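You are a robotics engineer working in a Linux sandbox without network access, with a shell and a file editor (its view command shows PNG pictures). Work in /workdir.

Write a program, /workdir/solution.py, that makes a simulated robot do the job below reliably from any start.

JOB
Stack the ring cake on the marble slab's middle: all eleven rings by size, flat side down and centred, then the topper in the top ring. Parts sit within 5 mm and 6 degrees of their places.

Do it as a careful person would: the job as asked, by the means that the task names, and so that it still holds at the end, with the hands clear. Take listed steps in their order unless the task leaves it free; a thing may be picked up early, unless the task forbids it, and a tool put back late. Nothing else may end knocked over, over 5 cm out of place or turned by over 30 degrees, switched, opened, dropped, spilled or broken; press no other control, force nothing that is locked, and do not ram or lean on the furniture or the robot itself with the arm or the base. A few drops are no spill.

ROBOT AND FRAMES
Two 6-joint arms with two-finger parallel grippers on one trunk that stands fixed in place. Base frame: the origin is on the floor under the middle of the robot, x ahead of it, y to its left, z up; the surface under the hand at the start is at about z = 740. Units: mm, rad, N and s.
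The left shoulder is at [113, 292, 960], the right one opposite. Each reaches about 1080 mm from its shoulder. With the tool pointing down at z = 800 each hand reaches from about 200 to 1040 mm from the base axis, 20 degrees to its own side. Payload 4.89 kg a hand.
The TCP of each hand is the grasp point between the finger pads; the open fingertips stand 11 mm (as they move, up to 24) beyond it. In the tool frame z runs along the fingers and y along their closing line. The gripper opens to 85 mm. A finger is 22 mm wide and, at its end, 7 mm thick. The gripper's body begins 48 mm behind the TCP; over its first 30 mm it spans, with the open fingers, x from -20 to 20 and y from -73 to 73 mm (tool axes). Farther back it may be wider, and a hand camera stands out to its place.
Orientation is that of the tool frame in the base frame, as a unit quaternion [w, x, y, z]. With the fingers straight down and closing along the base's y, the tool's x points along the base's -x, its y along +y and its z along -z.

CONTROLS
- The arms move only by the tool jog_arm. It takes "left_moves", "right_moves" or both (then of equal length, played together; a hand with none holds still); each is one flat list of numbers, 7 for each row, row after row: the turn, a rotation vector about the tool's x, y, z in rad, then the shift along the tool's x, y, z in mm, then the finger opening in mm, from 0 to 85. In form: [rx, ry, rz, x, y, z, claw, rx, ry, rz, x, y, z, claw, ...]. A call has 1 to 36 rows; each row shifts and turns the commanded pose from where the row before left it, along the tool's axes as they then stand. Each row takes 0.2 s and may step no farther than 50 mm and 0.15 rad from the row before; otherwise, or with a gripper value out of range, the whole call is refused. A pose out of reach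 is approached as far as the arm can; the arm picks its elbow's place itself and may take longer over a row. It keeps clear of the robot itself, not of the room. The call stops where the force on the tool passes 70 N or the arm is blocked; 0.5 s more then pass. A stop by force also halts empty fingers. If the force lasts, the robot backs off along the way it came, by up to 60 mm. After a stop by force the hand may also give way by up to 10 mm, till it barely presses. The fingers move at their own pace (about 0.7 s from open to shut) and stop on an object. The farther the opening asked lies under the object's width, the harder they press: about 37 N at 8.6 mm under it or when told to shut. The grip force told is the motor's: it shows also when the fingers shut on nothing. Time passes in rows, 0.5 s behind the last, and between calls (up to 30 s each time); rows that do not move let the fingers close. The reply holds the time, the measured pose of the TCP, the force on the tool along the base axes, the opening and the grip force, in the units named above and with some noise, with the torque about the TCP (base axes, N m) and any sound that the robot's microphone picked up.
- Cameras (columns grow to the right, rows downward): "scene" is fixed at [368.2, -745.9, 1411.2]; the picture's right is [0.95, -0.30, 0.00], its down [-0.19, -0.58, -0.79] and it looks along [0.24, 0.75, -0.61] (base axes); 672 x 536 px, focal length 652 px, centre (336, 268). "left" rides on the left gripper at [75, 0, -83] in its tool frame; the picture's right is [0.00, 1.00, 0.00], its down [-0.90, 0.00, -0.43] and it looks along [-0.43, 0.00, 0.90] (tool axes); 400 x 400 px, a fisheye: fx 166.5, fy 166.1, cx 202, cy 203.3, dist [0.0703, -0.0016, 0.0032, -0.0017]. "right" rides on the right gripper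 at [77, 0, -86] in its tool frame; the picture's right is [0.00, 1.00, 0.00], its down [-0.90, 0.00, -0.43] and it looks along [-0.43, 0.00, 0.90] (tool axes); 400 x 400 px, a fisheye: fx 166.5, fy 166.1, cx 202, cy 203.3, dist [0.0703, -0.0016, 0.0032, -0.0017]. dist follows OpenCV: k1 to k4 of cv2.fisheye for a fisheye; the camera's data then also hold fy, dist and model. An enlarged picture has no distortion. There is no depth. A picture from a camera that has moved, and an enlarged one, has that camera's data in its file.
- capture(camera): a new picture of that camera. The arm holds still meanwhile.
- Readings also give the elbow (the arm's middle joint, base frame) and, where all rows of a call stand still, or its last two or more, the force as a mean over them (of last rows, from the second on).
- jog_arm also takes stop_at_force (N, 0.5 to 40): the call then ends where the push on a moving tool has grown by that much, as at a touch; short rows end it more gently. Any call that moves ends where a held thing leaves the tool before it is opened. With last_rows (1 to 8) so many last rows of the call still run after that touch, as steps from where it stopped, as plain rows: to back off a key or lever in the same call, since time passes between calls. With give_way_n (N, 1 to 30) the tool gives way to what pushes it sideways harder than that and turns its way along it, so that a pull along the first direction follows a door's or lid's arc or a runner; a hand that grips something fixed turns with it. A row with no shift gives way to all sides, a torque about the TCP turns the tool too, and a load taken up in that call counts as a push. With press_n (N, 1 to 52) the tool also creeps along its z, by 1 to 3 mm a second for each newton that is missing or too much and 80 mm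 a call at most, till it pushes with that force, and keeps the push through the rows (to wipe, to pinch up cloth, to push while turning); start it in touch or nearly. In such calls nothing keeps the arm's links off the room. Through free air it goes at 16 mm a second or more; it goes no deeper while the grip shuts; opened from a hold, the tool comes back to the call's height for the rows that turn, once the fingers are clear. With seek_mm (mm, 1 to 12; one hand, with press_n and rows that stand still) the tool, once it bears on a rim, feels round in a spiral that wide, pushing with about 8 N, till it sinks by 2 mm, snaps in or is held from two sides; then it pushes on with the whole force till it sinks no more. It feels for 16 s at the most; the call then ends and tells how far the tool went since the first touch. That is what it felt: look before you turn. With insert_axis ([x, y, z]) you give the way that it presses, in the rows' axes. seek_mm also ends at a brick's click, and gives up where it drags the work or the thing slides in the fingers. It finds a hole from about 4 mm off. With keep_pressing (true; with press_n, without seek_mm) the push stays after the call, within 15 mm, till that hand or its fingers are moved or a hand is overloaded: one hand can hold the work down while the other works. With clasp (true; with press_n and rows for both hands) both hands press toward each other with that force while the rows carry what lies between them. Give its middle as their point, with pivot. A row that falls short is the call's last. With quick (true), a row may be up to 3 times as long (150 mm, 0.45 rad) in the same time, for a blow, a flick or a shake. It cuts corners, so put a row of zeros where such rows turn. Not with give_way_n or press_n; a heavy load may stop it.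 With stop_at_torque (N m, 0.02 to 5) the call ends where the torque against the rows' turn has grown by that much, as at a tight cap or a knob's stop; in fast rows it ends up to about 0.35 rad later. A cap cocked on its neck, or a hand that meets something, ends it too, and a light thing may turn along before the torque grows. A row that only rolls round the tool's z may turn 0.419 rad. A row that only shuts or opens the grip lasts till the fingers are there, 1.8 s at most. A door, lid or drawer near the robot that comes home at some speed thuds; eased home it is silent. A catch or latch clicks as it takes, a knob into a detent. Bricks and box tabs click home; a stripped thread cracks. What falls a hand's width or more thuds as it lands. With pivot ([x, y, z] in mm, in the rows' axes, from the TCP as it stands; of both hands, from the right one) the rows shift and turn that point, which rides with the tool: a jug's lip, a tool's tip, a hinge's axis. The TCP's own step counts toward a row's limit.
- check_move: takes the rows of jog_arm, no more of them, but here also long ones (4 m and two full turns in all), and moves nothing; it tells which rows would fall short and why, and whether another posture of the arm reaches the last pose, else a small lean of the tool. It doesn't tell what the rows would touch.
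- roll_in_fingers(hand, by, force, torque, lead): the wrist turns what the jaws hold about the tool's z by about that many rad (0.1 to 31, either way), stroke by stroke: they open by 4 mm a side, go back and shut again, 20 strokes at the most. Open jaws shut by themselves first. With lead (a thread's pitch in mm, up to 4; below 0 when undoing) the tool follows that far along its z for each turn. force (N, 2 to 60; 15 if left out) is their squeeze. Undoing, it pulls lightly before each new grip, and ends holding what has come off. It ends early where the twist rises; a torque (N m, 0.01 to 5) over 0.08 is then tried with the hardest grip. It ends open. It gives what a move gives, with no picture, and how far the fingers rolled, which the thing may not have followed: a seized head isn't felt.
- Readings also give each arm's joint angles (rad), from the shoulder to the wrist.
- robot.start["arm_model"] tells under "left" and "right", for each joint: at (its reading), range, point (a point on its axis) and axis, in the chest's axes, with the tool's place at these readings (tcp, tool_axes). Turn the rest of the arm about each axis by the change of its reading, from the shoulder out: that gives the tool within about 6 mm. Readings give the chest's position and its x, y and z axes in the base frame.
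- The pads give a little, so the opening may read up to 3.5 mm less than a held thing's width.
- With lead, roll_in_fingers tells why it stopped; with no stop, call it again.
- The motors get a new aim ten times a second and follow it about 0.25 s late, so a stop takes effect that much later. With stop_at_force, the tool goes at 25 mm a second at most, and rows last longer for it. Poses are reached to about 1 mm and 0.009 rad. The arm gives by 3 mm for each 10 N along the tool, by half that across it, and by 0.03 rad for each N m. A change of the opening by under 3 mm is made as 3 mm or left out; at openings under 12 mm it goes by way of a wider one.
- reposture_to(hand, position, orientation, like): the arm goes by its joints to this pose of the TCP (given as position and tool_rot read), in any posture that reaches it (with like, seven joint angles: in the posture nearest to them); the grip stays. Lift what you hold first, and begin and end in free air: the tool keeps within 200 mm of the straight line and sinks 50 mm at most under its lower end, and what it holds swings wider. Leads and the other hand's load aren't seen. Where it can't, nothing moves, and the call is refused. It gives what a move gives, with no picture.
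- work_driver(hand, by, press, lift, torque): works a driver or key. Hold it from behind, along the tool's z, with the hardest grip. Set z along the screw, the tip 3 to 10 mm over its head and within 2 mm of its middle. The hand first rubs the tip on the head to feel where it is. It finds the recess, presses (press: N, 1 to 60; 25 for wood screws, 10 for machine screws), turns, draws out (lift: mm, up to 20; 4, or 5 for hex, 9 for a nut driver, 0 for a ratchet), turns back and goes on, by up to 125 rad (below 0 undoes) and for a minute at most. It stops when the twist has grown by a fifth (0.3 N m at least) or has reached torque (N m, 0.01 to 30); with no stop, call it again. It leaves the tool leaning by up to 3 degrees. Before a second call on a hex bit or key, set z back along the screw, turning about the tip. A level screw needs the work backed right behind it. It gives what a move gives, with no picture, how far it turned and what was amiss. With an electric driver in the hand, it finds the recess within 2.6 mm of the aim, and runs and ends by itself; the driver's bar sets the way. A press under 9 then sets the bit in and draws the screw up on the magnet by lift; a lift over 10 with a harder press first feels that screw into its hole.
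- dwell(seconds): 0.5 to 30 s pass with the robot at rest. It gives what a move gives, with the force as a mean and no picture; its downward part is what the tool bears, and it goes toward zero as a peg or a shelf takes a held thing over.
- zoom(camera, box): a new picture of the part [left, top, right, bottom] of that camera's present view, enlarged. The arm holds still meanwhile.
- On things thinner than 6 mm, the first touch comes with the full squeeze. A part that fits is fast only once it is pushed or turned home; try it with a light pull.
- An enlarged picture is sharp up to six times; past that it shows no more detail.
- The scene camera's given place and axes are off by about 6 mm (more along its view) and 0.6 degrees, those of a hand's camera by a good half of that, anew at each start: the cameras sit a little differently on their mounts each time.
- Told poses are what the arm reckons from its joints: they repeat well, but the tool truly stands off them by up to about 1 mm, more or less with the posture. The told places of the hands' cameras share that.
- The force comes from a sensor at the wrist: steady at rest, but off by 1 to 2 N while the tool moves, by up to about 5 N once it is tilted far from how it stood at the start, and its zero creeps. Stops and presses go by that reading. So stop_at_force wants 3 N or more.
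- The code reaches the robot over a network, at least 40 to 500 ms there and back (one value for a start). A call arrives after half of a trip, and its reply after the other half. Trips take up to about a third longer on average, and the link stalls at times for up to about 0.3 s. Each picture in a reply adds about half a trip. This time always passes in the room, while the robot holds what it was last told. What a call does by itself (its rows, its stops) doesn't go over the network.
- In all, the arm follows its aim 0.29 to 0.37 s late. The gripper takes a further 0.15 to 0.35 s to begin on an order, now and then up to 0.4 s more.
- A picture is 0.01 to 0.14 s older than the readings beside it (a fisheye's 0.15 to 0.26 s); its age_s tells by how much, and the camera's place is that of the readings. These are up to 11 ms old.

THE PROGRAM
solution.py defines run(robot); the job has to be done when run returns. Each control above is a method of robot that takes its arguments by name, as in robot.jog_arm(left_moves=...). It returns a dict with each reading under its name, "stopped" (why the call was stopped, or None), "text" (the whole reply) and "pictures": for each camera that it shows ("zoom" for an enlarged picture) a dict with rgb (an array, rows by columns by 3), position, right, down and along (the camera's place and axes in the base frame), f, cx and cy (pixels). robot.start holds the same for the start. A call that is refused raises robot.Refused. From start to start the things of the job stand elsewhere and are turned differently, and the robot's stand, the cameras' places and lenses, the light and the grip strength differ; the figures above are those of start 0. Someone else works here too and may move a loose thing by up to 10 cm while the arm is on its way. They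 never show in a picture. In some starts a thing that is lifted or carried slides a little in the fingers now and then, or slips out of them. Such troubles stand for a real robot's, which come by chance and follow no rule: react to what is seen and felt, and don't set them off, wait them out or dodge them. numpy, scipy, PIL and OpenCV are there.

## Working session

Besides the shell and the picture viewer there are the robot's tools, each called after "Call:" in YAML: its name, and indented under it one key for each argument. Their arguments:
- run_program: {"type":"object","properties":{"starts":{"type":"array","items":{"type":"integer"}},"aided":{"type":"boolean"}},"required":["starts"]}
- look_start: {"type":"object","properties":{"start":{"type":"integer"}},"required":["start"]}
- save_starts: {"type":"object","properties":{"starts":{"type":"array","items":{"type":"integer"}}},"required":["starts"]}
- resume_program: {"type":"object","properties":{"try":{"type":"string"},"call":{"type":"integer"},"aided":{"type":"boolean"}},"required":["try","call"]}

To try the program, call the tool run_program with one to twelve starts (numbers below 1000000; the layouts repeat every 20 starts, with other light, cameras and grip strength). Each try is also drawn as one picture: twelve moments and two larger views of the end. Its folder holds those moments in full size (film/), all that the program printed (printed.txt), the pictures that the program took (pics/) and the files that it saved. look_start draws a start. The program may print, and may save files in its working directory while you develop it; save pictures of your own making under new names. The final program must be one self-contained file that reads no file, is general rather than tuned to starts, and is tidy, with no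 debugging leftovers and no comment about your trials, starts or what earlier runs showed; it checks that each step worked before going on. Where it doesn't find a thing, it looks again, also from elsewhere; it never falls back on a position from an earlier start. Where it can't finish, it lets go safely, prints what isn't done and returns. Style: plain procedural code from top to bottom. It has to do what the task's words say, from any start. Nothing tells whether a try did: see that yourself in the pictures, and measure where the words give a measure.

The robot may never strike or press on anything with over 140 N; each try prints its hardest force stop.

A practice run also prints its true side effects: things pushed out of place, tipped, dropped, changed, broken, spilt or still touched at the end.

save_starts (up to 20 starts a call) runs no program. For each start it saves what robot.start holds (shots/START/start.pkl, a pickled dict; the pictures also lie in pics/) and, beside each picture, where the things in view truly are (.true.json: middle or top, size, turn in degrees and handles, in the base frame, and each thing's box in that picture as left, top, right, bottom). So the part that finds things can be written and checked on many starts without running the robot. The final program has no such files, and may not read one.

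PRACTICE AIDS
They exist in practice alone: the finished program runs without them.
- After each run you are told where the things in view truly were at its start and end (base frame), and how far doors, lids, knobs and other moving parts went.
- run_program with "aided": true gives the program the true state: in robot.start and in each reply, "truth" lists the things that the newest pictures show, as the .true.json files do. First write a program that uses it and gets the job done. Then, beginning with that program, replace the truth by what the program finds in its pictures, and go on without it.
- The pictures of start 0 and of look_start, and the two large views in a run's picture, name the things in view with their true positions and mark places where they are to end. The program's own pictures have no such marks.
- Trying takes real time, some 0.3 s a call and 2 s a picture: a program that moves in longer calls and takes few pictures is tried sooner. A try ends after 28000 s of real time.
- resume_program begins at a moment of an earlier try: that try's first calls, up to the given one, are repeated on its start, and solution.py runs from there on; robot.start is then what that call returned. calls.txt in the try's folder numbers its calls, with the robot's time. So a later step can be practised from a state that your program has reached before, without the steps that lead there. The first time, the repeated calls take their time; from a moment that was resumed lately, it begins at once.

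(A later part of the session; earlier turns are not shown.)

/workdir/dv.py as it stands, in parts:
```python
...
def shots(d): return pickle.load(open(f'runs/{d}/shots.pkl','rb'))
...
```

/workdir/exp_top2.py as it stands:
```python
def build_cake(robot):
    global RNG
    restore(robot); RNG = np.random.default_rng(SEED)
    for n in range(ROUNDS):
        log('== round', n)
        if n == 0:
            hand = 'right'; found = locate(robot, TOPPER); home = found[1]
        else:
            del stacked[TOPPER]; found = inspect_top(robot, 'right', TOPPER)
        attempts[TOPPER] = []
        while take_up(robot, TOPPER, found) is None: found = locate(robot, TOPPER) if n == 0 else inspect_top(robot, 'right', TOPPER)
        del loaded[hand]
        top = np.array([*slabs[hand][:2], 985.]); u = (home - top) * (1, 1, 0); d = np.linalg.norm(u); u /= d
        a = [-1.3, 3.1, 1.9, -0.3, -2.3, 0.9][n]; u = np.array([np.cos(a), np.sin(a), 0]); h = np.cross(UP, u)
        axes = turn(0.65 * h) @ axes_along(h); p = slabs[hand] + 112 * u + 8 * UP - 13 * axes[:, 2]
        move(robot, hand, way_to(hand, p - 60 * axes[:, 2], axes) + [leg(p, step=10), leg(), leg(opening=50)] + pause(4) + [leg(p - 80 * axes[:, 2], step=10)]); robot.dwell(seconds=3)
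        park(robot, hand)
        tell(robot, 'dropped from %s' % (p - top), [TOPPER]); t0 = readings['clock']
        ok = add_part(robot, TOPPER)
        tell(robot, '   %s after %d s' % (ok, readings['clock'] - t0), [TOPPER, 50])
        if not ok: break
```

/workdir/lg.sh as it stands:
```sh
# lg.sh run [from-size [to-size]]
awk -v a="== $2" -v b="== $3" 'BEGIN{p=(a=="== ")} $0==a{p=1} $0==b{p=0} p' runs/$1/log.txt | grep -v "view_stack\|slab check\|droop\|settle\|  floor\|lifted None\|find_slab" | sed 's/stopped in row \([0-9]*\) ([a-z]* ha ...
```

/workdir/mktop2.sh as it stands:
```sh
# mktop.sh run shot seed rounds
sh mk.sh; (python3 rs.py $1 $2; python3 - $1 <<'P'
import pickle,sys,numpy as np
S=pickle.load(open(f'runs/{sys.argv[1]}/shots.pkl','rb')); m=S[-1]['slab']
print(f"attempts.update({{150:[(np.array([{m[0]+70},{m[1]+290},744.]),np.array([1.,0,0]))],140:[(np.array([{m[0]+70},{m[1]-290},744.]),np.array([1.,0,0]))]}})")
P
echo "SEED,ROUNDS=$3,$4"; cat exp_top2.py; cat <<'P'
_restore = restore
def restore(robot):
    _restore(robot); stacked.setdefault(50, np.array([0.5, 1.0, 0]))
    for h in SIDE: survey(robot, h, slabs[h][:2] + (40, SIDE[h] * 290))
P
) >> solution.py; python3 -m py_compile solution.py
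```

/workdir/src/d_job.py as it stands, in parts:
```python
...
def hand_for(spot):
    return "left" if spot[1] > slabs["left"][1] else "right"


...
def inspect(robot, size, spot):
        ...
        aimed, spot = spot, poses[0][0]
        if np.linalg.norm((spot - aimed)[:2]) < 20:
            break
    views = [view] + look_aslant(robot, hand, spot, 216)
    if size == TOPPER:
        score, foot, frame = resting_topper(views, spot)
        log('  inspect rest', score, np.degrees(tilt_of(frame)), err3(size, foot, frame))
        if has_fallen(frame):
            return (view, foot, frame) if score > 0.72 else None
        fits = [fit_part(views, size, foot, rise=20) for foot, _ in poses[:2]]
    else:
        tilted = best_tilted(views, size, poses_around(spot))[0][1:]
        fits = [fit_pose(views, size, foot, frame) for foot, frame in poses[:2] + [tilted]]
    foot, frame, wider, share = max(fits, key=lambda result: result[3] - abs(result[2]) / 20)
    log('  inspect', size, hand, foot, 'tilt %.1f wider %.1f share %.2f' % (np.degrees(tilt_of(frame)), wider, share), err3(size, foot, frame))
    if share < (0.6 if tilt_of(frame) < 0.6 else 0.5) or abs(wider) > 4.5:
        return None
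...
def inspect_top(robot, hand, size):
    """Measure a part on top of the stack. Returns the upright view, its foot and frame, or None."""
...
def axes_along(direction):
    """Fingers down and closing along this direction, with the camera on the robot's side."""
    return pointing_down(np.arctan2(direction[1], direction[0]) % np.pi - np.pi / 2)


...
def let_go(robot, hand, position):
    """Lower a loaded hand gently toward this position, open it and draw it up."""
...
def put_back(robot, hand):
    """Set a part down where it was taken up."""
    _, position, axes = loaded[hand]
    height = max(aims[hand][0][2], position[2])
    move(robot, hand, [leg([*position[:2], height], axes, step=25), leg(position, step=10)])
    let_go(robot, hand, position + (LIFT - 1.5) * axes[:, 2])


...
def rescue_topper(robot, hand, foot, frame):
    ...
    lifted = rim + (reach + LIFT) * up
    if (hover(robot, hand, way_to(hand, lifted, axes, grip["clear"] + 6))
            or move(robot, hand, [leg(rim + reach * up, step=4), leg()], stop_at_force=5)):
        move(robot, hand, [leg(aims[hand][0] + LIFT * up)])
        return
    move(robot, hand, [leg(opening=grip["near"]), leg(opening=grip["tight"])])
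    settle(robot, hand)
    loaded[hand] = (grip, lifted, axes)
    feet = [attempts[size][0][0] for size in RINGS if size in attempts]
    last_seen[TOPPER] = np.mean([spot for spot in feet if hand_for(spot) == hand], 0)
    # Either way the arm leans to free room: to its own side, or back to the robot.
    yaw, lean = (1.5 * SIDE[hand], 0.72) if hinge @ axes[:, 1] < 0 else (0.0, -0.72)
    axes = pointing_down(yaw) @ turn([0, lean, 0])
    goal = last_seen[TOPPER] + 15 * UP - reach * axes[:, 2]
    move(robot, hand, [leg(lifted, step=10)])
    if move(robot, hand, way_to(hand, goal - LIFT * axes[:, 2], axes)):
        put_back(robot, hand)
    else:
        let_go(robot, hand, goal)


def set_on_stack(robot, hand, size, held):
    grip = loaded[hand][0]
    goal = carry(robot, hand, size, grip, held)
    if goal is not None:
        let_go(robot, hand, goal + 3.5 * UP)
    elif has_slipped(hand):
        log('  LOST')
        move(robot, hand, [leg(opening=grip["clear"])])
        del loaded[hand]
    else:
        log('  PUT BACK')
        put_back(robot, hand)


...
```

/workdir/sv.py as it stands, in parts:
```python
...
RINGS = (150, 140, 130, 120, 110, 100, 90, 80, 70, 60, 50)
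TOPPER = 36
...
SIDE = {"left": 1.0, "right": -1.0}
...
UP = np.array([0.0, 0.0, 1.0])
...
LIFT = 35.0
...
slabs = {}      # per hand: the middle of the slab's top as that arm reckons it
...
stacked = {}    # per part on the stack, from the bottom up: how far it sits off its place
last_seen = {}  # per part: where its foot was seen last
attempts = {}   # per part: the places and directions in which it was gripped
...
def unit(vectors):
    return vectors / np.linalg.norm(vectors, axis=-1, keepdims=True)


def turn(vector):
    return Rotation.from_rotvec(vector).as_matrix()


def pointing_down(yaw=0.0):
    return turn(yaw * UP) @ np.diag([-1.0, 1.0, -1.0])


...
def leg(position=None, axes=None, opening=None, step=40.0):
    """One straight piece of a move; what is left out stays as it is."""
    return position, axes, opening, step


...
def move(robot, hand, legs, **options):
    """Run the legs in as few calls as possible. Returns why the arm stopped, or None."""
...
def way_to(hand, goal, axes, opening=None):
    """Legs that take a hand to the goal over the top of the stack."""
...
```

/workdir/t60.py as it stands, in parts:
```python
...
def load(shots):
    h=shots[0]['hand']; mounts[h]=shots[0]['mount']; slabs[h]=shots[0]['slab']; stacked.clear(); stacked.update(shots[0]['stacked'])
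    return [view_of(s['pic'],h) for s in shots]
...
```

Call:
resume_program:
  try: "092_start210"
  call: 377
  aided: true

```text
start 210: the program ran to its end; ended at 1616 s after 332 calls; force stops 0; side effects: cake topper on the floor; picture: runs/112_start210/film.png
truly, at the start (base frame, mm): marble cake slab middle [733.0, 70.0, 749.0], turned -93.0 degrees; cake ring middle [837.0, 442.0, 752.0], turned 92.0 degrees; cake ring middle [848.0, -271.0, 752.0], turned 130.0 degrees; cake ring middle [719.0, 307.0, 752.0], turned 172.0 degrees; cake ring middle [718.0, -131.0, 752.0], turned -150.0 degrees; cake ring middle [864.0, -121.0, 752.0], turned -110.0 degrees; cake ring middle [883.0, 279.0, 752.0], turned 27.0 degrees; cake ring middle [713.0, -305.0, 752.0], turned -30.0 degrees; cake ring middle [690.0, 466.0, 752.0], turned 12.0 degrees; cake ring middle [837.0, 442.0, 752.0], turned 52.0 degrees; cake ring middle [848.0, -271.0, 752.0], turned 90.0 degrees; cake ring middle [719.0, 307.0, 752.0], turned 132.0 degrees; chocolate topper middle [663.0, -221.0, 765.0], turned 90.0 degrees; grey baking sheet middle [782.0, 379.0, 744.0], turned -88.0 degrees; black baking sheet middle [788.0, -205.0, 744.0], turned -90.0 degrees
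truly, at the end (base frame, mm): marble cake slab middle [733.0, 70.0, 749.0], turned -93.0 degrees; cake ring middle [734.0, 70.0, 766.0], turned 92.0 degrees; cake ring middle [733.0, 70.0, 782.0], turned 131.0 degrees; cake ring middle [734.0, 71.0, 798.0], turned 173.0 degrees; cake ring middle [733.0, 70.0, 814.0], turned -150.0 degrees; cake ring middle [732.0, 70.0, 830.0], turned -110.0 degrees; cake ring middle [735.0, 70.0, 846.0], turned 26.0 degrees; cake ring middle [731.0, 71.0, 862.0], turned -30.0 degrees; cake ring middle [735.0, 70.0, 878.0], turned 12.0 degrees; cake ring middle [734.0, 70.0, 894.0], turned 52.0 degrees; cake ring middle [731.0, 70.0, 910.0], turned 89.0 degrees; cake ring middle [733.0, 72.0, 926.0], turned 134.0 degrees; grey baking sheet middle [782.0, 379.0, 744.0], turned -88.0 degrees; black baking sheet middle [792.0, -204.0, 744.0], turned -91.0 degrees
dropped from [  32.1 -115.5 -208.7] 36 [  26. -101.   14.] y7 t17
   True after 153 s 36 [  0.   2. 194.] y13 t0; 50 [  0.   2. 177.] y134 t0
dropped from [-119.8    5.  -208.7] 36 [-188.    3.    9.] y169 t138
   True after 382 s 36 [ -1.   2. 194.] y-169 t0; 50 [  0.   2. 177.] y134 t0
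dropped from [ -38.8  113.4 -208.7] 36 [ -71. -198. -732.] y161 t102
   False after 126 s 36 [ -71. -198. -732.] y161 t102; 50 [  0.   2. 177.] y134 t0
The cake is stacked.
Not stacked: the topper
```

```bash
cd /workdir && cp final_v1.py solution.py; r=$(ls runs | tail -1); sh lg.sh $r | grep "==\|rest\|FAILED\|nothing" | cut -c1-100 | head -60
```

```text
== round 0
 inspect rest 0.99 0.05 err [-0.6 -0.9 1.3] tt 0
 inspect: nothing at [ 660.1 -219.8 744. ]
 inspect rest 0.87 0.31 err [-0.8 -0.9 1.4] tt 17
 inspect rest 0.98 53.32 err [-3.1 -0.6 1.7] tt 53
 inspect rest 0.99 0.09 err [-1.2 -1. 2.3] tt 0
== round 1
 inspect rest 0.43 137.24 err [21.7 -2.1 -1. ] tt 138
 inspect rest 0.69 0.72 err [3. 0.3 3.6] tt 138
 inspect: nothing at [485.5 144. 744. ]
 inspect rest 0.20 52.98 err [ 293.4 -416. 34.9] tt 138
 inspect rest 0.96 137.83 err [-0.1 -0.1 -0.8] tt 138
 MOVE FAILED in rescue_topper stopped in row 26 (left hand): the arm was blocked (forearm on somethi
 inspect: nothing at [801.2 360.4 744. ]
 inspect: nothing at [ 583.1 -351.1 744. ]
 inspect: nothing at [ 655.5 -340.3 744. ]
 inspect: nothing at [ 924. -428.8 784. ]
 inspect rest 0.96 138.24 err [-1.8 -0.5 -0.5] tt 138
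 inspect rest 0.98 101.82 err [-0.2 -1.5 -1.6] tt 102
 inspect rest 1.00 53.32 err [ 0.1 -1. 1. ] tt 53
 inspect rest 0.99 0.09 err [-0.2 -1.5 1. ] tt 0
== round 2
 MOVE FAILED in build_cake the pose was not reached [ 701.6 155.4 1003.9] clock: 1476.7 left_positio
 inspect rest 0.29 137.65 err [ 68.6 201.4 793. ] tt 102
 inspect rest 0.24 102.61 err [ -14.6 -213.2 739.3] tt 102
 inspect: nothing at [ 639.5 -347.1 744. ]
 inspect: nothing at [ 655.5 -336.6 744. ]
 MOVE FAILED in hover the pose was not reached [ 928. -294.3 1003.4] clock: 1564.7 left_position: [4
 inspect: nothing at [ 924.3 -358.6 768. ]
```

```bash
cd /workdir && grep -B3 -A4 "FAILED in rescue" runs/112_start210/log.txt | cut -c1-520; python3 - <<'E'
import pickle,numpy as np
S=pickle.load(open('/workdir/runs/112_start210/shots.pkl','rb'))
for i,s in enumerate(S):
    t=s['truth'].get(36)
    if 36<i<62: print(i,s['tag'][8:],s['hand'],np.round(s['pose'][0]),t and t['centre'])
E
ls runs/112_start210/film
```

```text
  inspect rest 0.96 137.83 err [-0.1 -0.1 -0.8] tt 138
  STAND UP
  settle w35.3 F2.4
  MOVE FAILED in rescue_topper stopped in row 26 (left hand): the arm was blocked (forearm on something outside); the commanded pose is now the measured one [805.3 394.2 825.9] clock: 1185.7 left_position: [805.3, 394.2, 825.9] left_tool_rot: [-0.259, -0.637, 0.686, -0.237] left_ft_force: [0.7, -1.9, -2.0] left_moment: [0.06, 0.11, -0.17] left_gripper_width: 35.3 left_finger_force: 2.4 left_joint angles: [-0.349, 0.864, 0.0, 1.225, 1.74, 0.929, 1.031] left_elbow: [366.1, 5
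  down None [0. 0. 0.] [0.2, -0.8, -1.0] w35.3 F2.9
  inspect: nothing at [801.2 360.4 744. ]
  inspect: nothing at [ 583.1 -351.1  744. ]
  inspect: nothing at [ 655.5 -340.3  744. ]
37 inspect left [532. 106. 877.] [384.0, 68.0, 758.0]
38 inspect left [464.  68. 876.] [368.0, 67.0, 758.0]
39 look_aslant left [426. 130. 870.] [356.0, 67.0, 758.0]
40 look_aslant left [374.  47. 894.] [355.0, 67.0, 758.0]
41 inspect left [562. 144. 874.] [355.0, 67.0, 758.0]
42 survey left [781. 294. 991.] [355.0, 67.0, 758.0]
43 survey right [ 777. -306.  993.] [355.0, 67.0, 758.0]
44 inspect right [ 751. -321.  915.] [355.0, 67.0, 758.0]
45 inspect right [ 726. -348.  875.] [355.0, 67.0, 758.0]
46 look_aslant right [ 704. -285.  910.] [355.0, 67.0, 758.0]
47 look_aslant right [ 652. -369.  934.] [355.0, 67.0, 758.0]
48 survey left [660. 219. 994.] [355.0, 67.0, 758.0]
49 inspect left [437.  70. 877.] [355.0, 67.0, 758.0]
50 look_aslant left [413. 129. 870.] [355.0, 67.0, 758.0]
51 look_aslant left [362.  45. 894.] [355.0, 67.0, 758.0]
52 inspect left [806. 285. 875.] [354.0, 67.0, 758.0]
53 survey left [810. 240. 993.] [354.0, 67.0, 758.0]
54 survey right [ 737. -177.  994.] [354.0, 67.0, 758.0]
55 inspect right [ 659. -351.  875.] [354.0, 67.0, 758.0]
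56 survey left [779. 294. 993.] [354.0, 67.0, 758.0]
57 survey right [ 777. -305.  993.] [354.0, 67.0, 758.0]
58 inspect right [ 732. -341.  875.] [354.0, 67.0, 758.0]
59 inspect right [ 929. -353.  914.] [354.0, 67.0, 758.0]
60 survey left [660. 220. 993.] [354.0, 67.0, 758.0]
61 inspect right [432.  69. 874.] [354.0, 67.0, 758.0]
00_798s.png
01_861s.png
02_907s.png
03_1007s.png
04_1015s.png
05_1117s.png
06_1176s.png
07_1311s.png
08_1383s.png
09_1485s.png
10_1565s.png
11_1616s.png
```

```bash
cd /workdir && python3 - <<'E'
p='src/d_job.py'; s=open(p).read()
a=s.index("    feet = [attempts[size][0][0]"); b=s.index("def set_on_stack")
s=s[:a]+'''    move(robot, hand, [leg(lifted, step=10)])
    feet = [attempts[size][0][0] for size in RINGS if size in attempts]
    spot = np.mean([each for each in feet if hand_for(each) == hand], 0)
    # The hand turns so that raising the topper's tip leans the arm back to the robot.
    yaw, lean = (2.7 * SIDE[hand], 0.72) if hinge @ axes[:, 1] < 0 else (0.0, -0.72)
    axes, halfway = pointing_down(yaw) @ turn([0, lean, 0]), pointing_down(yaw / 2)
    above, goal = spot + 150 * UP, spot + 15 * UP - reach * axes[:, 2]
    if move(robot, hand, way_to(hand, above, halfway) + [leg(axes=axes), leg(goal - LIFT * axes[:, 2])]):
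        move(robot, hand, [leg(above, halfway)])
        put_back(robot, hand)
        return
    let_go(robot, hand, goal)
    move(robot, hand, [leg(above, halfway)])
    last_seen[TOPPER] = spot


'''+s[b:]
open(p,'w').write(s)
s=open('exp_top2.py').read()
s=s.replace("            del stacked[TOPPER]; found = inspect_top(robot, 'right', TOPPER)","            hand = 'left' if n % 2 else 'right'; del stacked[TOPPER]; found = inspect_top(robot, hand, TOPPER)")
s=s.replace("else inspect_top(robot, 'right', TOPPER)","else inspect_top(robot, hand, TOPPER)")
a=s.index("        a = [-1.3"); b=s.index("        move(robot, hand, way_to(hand, p - 60")
s=s[:a]+'''        u = np.array([-1.0, 0.4 * SIDE[hand], 0]); h = unit(np.cross(UP, u))
        axes = turn(0.6 * h) @ axes_along(h); p = slabs[hand] + (0, 260 * SIDE[hand], 14) - 13 * axes[:, 2]
        if n in (2, 3): p = slabs[hand] + (-95, 65 * SIDE[hand], 8) - 13 * axes[:, 2]
        else: axes = pointing_down(0.9 * SIDE[hand]) @ turn([0, -0.6 if n > 3 else 0.6, 0])
'''+s[b:]
open('exp_top2.py','w').write(s)
E
sed -i 's/{m\[0\]+70}/{m[0]+50}/g' mktop2.sh; sh mktop2.sh 092_start210 138 2 6
```

```text
(no output)
```

Call:
resume_program:
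  try: "092_start210"
  call: 377
  aided: true

```text
start 210: the program ran to its end; ended at 1454 s after 263 calls; force stops 0; side effects: none; picture: runs/113_start210/film.png
truly, at the start (base frame, mm): marble cake slab middle [733.0, 70.0, 749.0], turned -93.0 degrees; cake ring middle [837.0, 442.0, 752.0], turned 92.0 degrees; cake ring middle [848.0, -271.0, 752.0], turned 130.0 degrees; cake ring middle [719.0, 307.0, 752.0], turned 172.0 degrees; cake ring middle [718.0, -131.0, 752.0], turned -150.0 degrees; cake ring middle [864.0, -121.0, 752.0], turned -110.0 degrees; cake ring middle [883.0, 279.0, 752.0], turned 27.0 degrees; cake ring middle [713.0, -305.0, 752.0], turned -30.0 degrees; cake ring middle [690.0, 466.0, 752.0], turned 12.0 degrees; cake ring middle [837.0, 442.0, 752.0], turned 52.0 degrees; cake ring middle [848.0, -271.0, 752.0], turned 90.0 degrees; cake ring middle [719.0, 307.0, 752.0], turned 132.0 degrees; chocolate topper middle [663.0, -221.0, 765.0], turned 90.0 degrees; grey baking sheet middle [782.0, 379.0, 744.0], turned -88.0 degrees; black baking sheet middle [788.0, -205.0, 744.0], turned -90.0 degrees
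truly, at the end (base frame, mm): marble cake slab middle [733.0, 70.0, 749.0], turned -93.0 degrees; cake ring middle [734.0, 70.0, 766.0], turned 92.0 degrees; cake ring middle [733.0, 71.0, 782.0], turned 131.0 degrees; cake ring middle [734.0, 71.0, 798.0], turned 172.0 degrees; cake ring middle [733.0, 71.0, 814.0], turned -150.0 degrees; cake ring middle [731.0, 70.0, 830.0], turned -110.0 degrees; cake ring middle [735.0, 70.0, 846.0], turned 26.0 degrees; cake ring middle [731.0, 71.0, 862.0], turned -30.0 degrees; cake ring middle [735.0, 70.0, 878.0], turned 12.0 degrees; cake ring middle [734.0, 70.0, 894.0], turned 52.0 degrees; cake ring middle [731.0, 70.0, 910.0], turned 89.0 degrees; cake ring middle [733.0, 71.0, 926.0], turned 134.0 degrees; chocolate topper middle [840.0, 523.0, 762.0], turned 108.0 degrees; grey baking sheet middle [782.0, 379.0, 744.0], turned -88.0 degrees; black baking sheet middle [788.0, -205.0, 744.0], turned -90.0 degrees
dropped from [  -6.8 -262.7 -202.3] 36 [  28. -308.   13.] y38 t138
   True after 328 s 36 [  1.   1. 194.] y100 t0; 50 [  0.   1. 177.] y134 t0
dropped from [  -6.8  262.7 -202.3] 36 [ 31. 305.  13.] y108 t138
   False after 210 s 36 [107. 453.  13.] y108 t138; 50 [  0.   1. 177.] y134 t0
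The cake is stacked.
Not stacked: the topper
```

```bash
cd /workdir && cp final_v1.py solution.py; r=$(ls runs | tail -1); sh lg.sh $r | grep "==\|rest\|FAILED\|nothing\|STAND" | cut -c1-100 | sed 's/err.*tt/tt/; s/inspect //' | tr '\n' ';'; grep FAILED runs/$r/log.txt | cut -c1-420
```

```text
== round 0; rest 0.99 0.41 tt 0; inspect: nothing at [ 660.4 -220.3 744. ]; inspect: nothing at [ 585. -351.1 744. ]; rest 0.39 138.25 tt 138; rest 0.77 138.14 tt 138; STAND UP; rest 0.97 102.38 tt 102; STAND UP; rest 0.97 101.89 tt 102; STAND UP; rest 1.00 53.12 tt 53; STAND UP; rest 0.99 0.36 tt 0; rest 1.00 0.27 tt 0;== round 1; rest 0.28 138.03 tt 138; inspect: nothing at [ 586.2 -352.6 744. ]; rest 0.18 101.47 tt 138; rest 0.69 137.58 tt 138; rest 0.70 138.00 tt 138; rest 0.69 138.25 tt 138; inspect: nothing at [ 650.1 -335.1 744. ]; inspect: nothing at [381.6 183.9 768. ]; rest 0.69 138.92 tt 138; rest 0.29 101.87 tt 138; inspect: nothing at [ 689.3 -327.6 784. ];
```

```bash
cd /workdir && sed -i 's/if score > 0.72 else None/if score > 0.6 else None/' src/d_job.py && sh mktop2.sh 092_start210 138 2 6
```

```text
(no output)
```

Call:
resume_program:
  try: "092_start210"
  call: 377
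  aided: true

```text
start 210: the program ran to its end; ended at 1872 s after 409 calls; force stops 0; side effects: none; picture: runs/114_start210/film.png
truly, at the start (base frame, mm): marble cake slab middle [733.0, 70.0, 749.0], turned -93.0 degrees; cake ring middle [837.0, 442.0, 752.0], turned 92.0 degrees; cake ring middle [848.0, -271.0, 752.0], turned 130.0 degrees; cake ring middle [719.0, 307.0, 752.0], turned 172.0 degrees; cake ring middle [718.0, -131.0, 752.0], turned -150.0 degrees; cake ring middle [864.0, -121.0, 752.0], turned -110.0 degrees; cake ring middle [883.0, 279.0, 752.0], turned 27.0 degrees; cake ring middle [713.0, -305.0, 752.0], turned -30.0 degrees; cake ring middle [690.0, 466.0, 752.0], turned 12.0 degrees; cake ring middle [837.0, 442.0, 752.0], turned 52.0 degrees; cake ring middle [848.0, -271.0, 752.0], turned 90.0 degrees; cake ring middle [719.0, 307.0, 752.0], turned 132.0 degrees; chocolate topper middle [663.0, -221.0, 765.0], turned 90.0 degrees; grey baking sheet middle [782.0, 379.0, 744.0], turned -88.0 degrees; black baking sheet middle [788.0, -205.0, 744.0], turned -90.0 degrees
truly, at the end (base frame, mm): marble cake slab middle [733.0, 70.0, 749.0], turned -93.0 degrees; cake ring middle [734.0, 70.0, 766.0], turned 92.0 degrees; cake ring middle [733.0, 71.0, 782.0], turned 131.0 degrees; cake ring middle [734.0, 71.0, 798.0], turned 172.0 degrees; cake ring middle [733.0, 71.0, 814.0], turned -150.0 degrees; cake ring middle [732.0, 70.0, 830.0], turned -110.0 degrees; cake ring middle [735.0, 70.0, 846.0], turned 26.0 degrees; cake ring middle [731.0, 71.0, 862.0], turned -30.0 degrees; cake ring middle [735.0, 70.0, 878.0], turned 12.0 degrees; cake ring middle [734.0, 70.0, 894.0], turned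 52.0 degrees; cake ring middle [731.0, 70.0, 910.0], turned 89.0 degrees; cake ring middle [733.0, 72.0, 926.0], turned 134.0 degrees; chocolate topper middle [822.0, 522.0, 762.0], turned -121.0 degrees; grey baking sheet middle [782.0, 379.0, 744.0], turned -88.0 degrees; black baking sheet middle [788.0, -205.0, 744.0], turned -90.0 degrees
dropped from [  -6.8 -262.7 -202.3] 36 [  30. -308.   13.] y33 t138
   True after 357 s 36 [ -1.   1. 194.] y-46 t0; 50 [  0.   1. 177.] y134 t0
dropped from [  -6.8  262.7 -202.3] 36 [ 30. 304.  13.] y-119 t138
   False after 599 s 36 [ 89. 452.  13.] y-121 t138; 50 [  0.   2. 177.] y134 t0
The cake is stacked.
Not stacked: the topper
```

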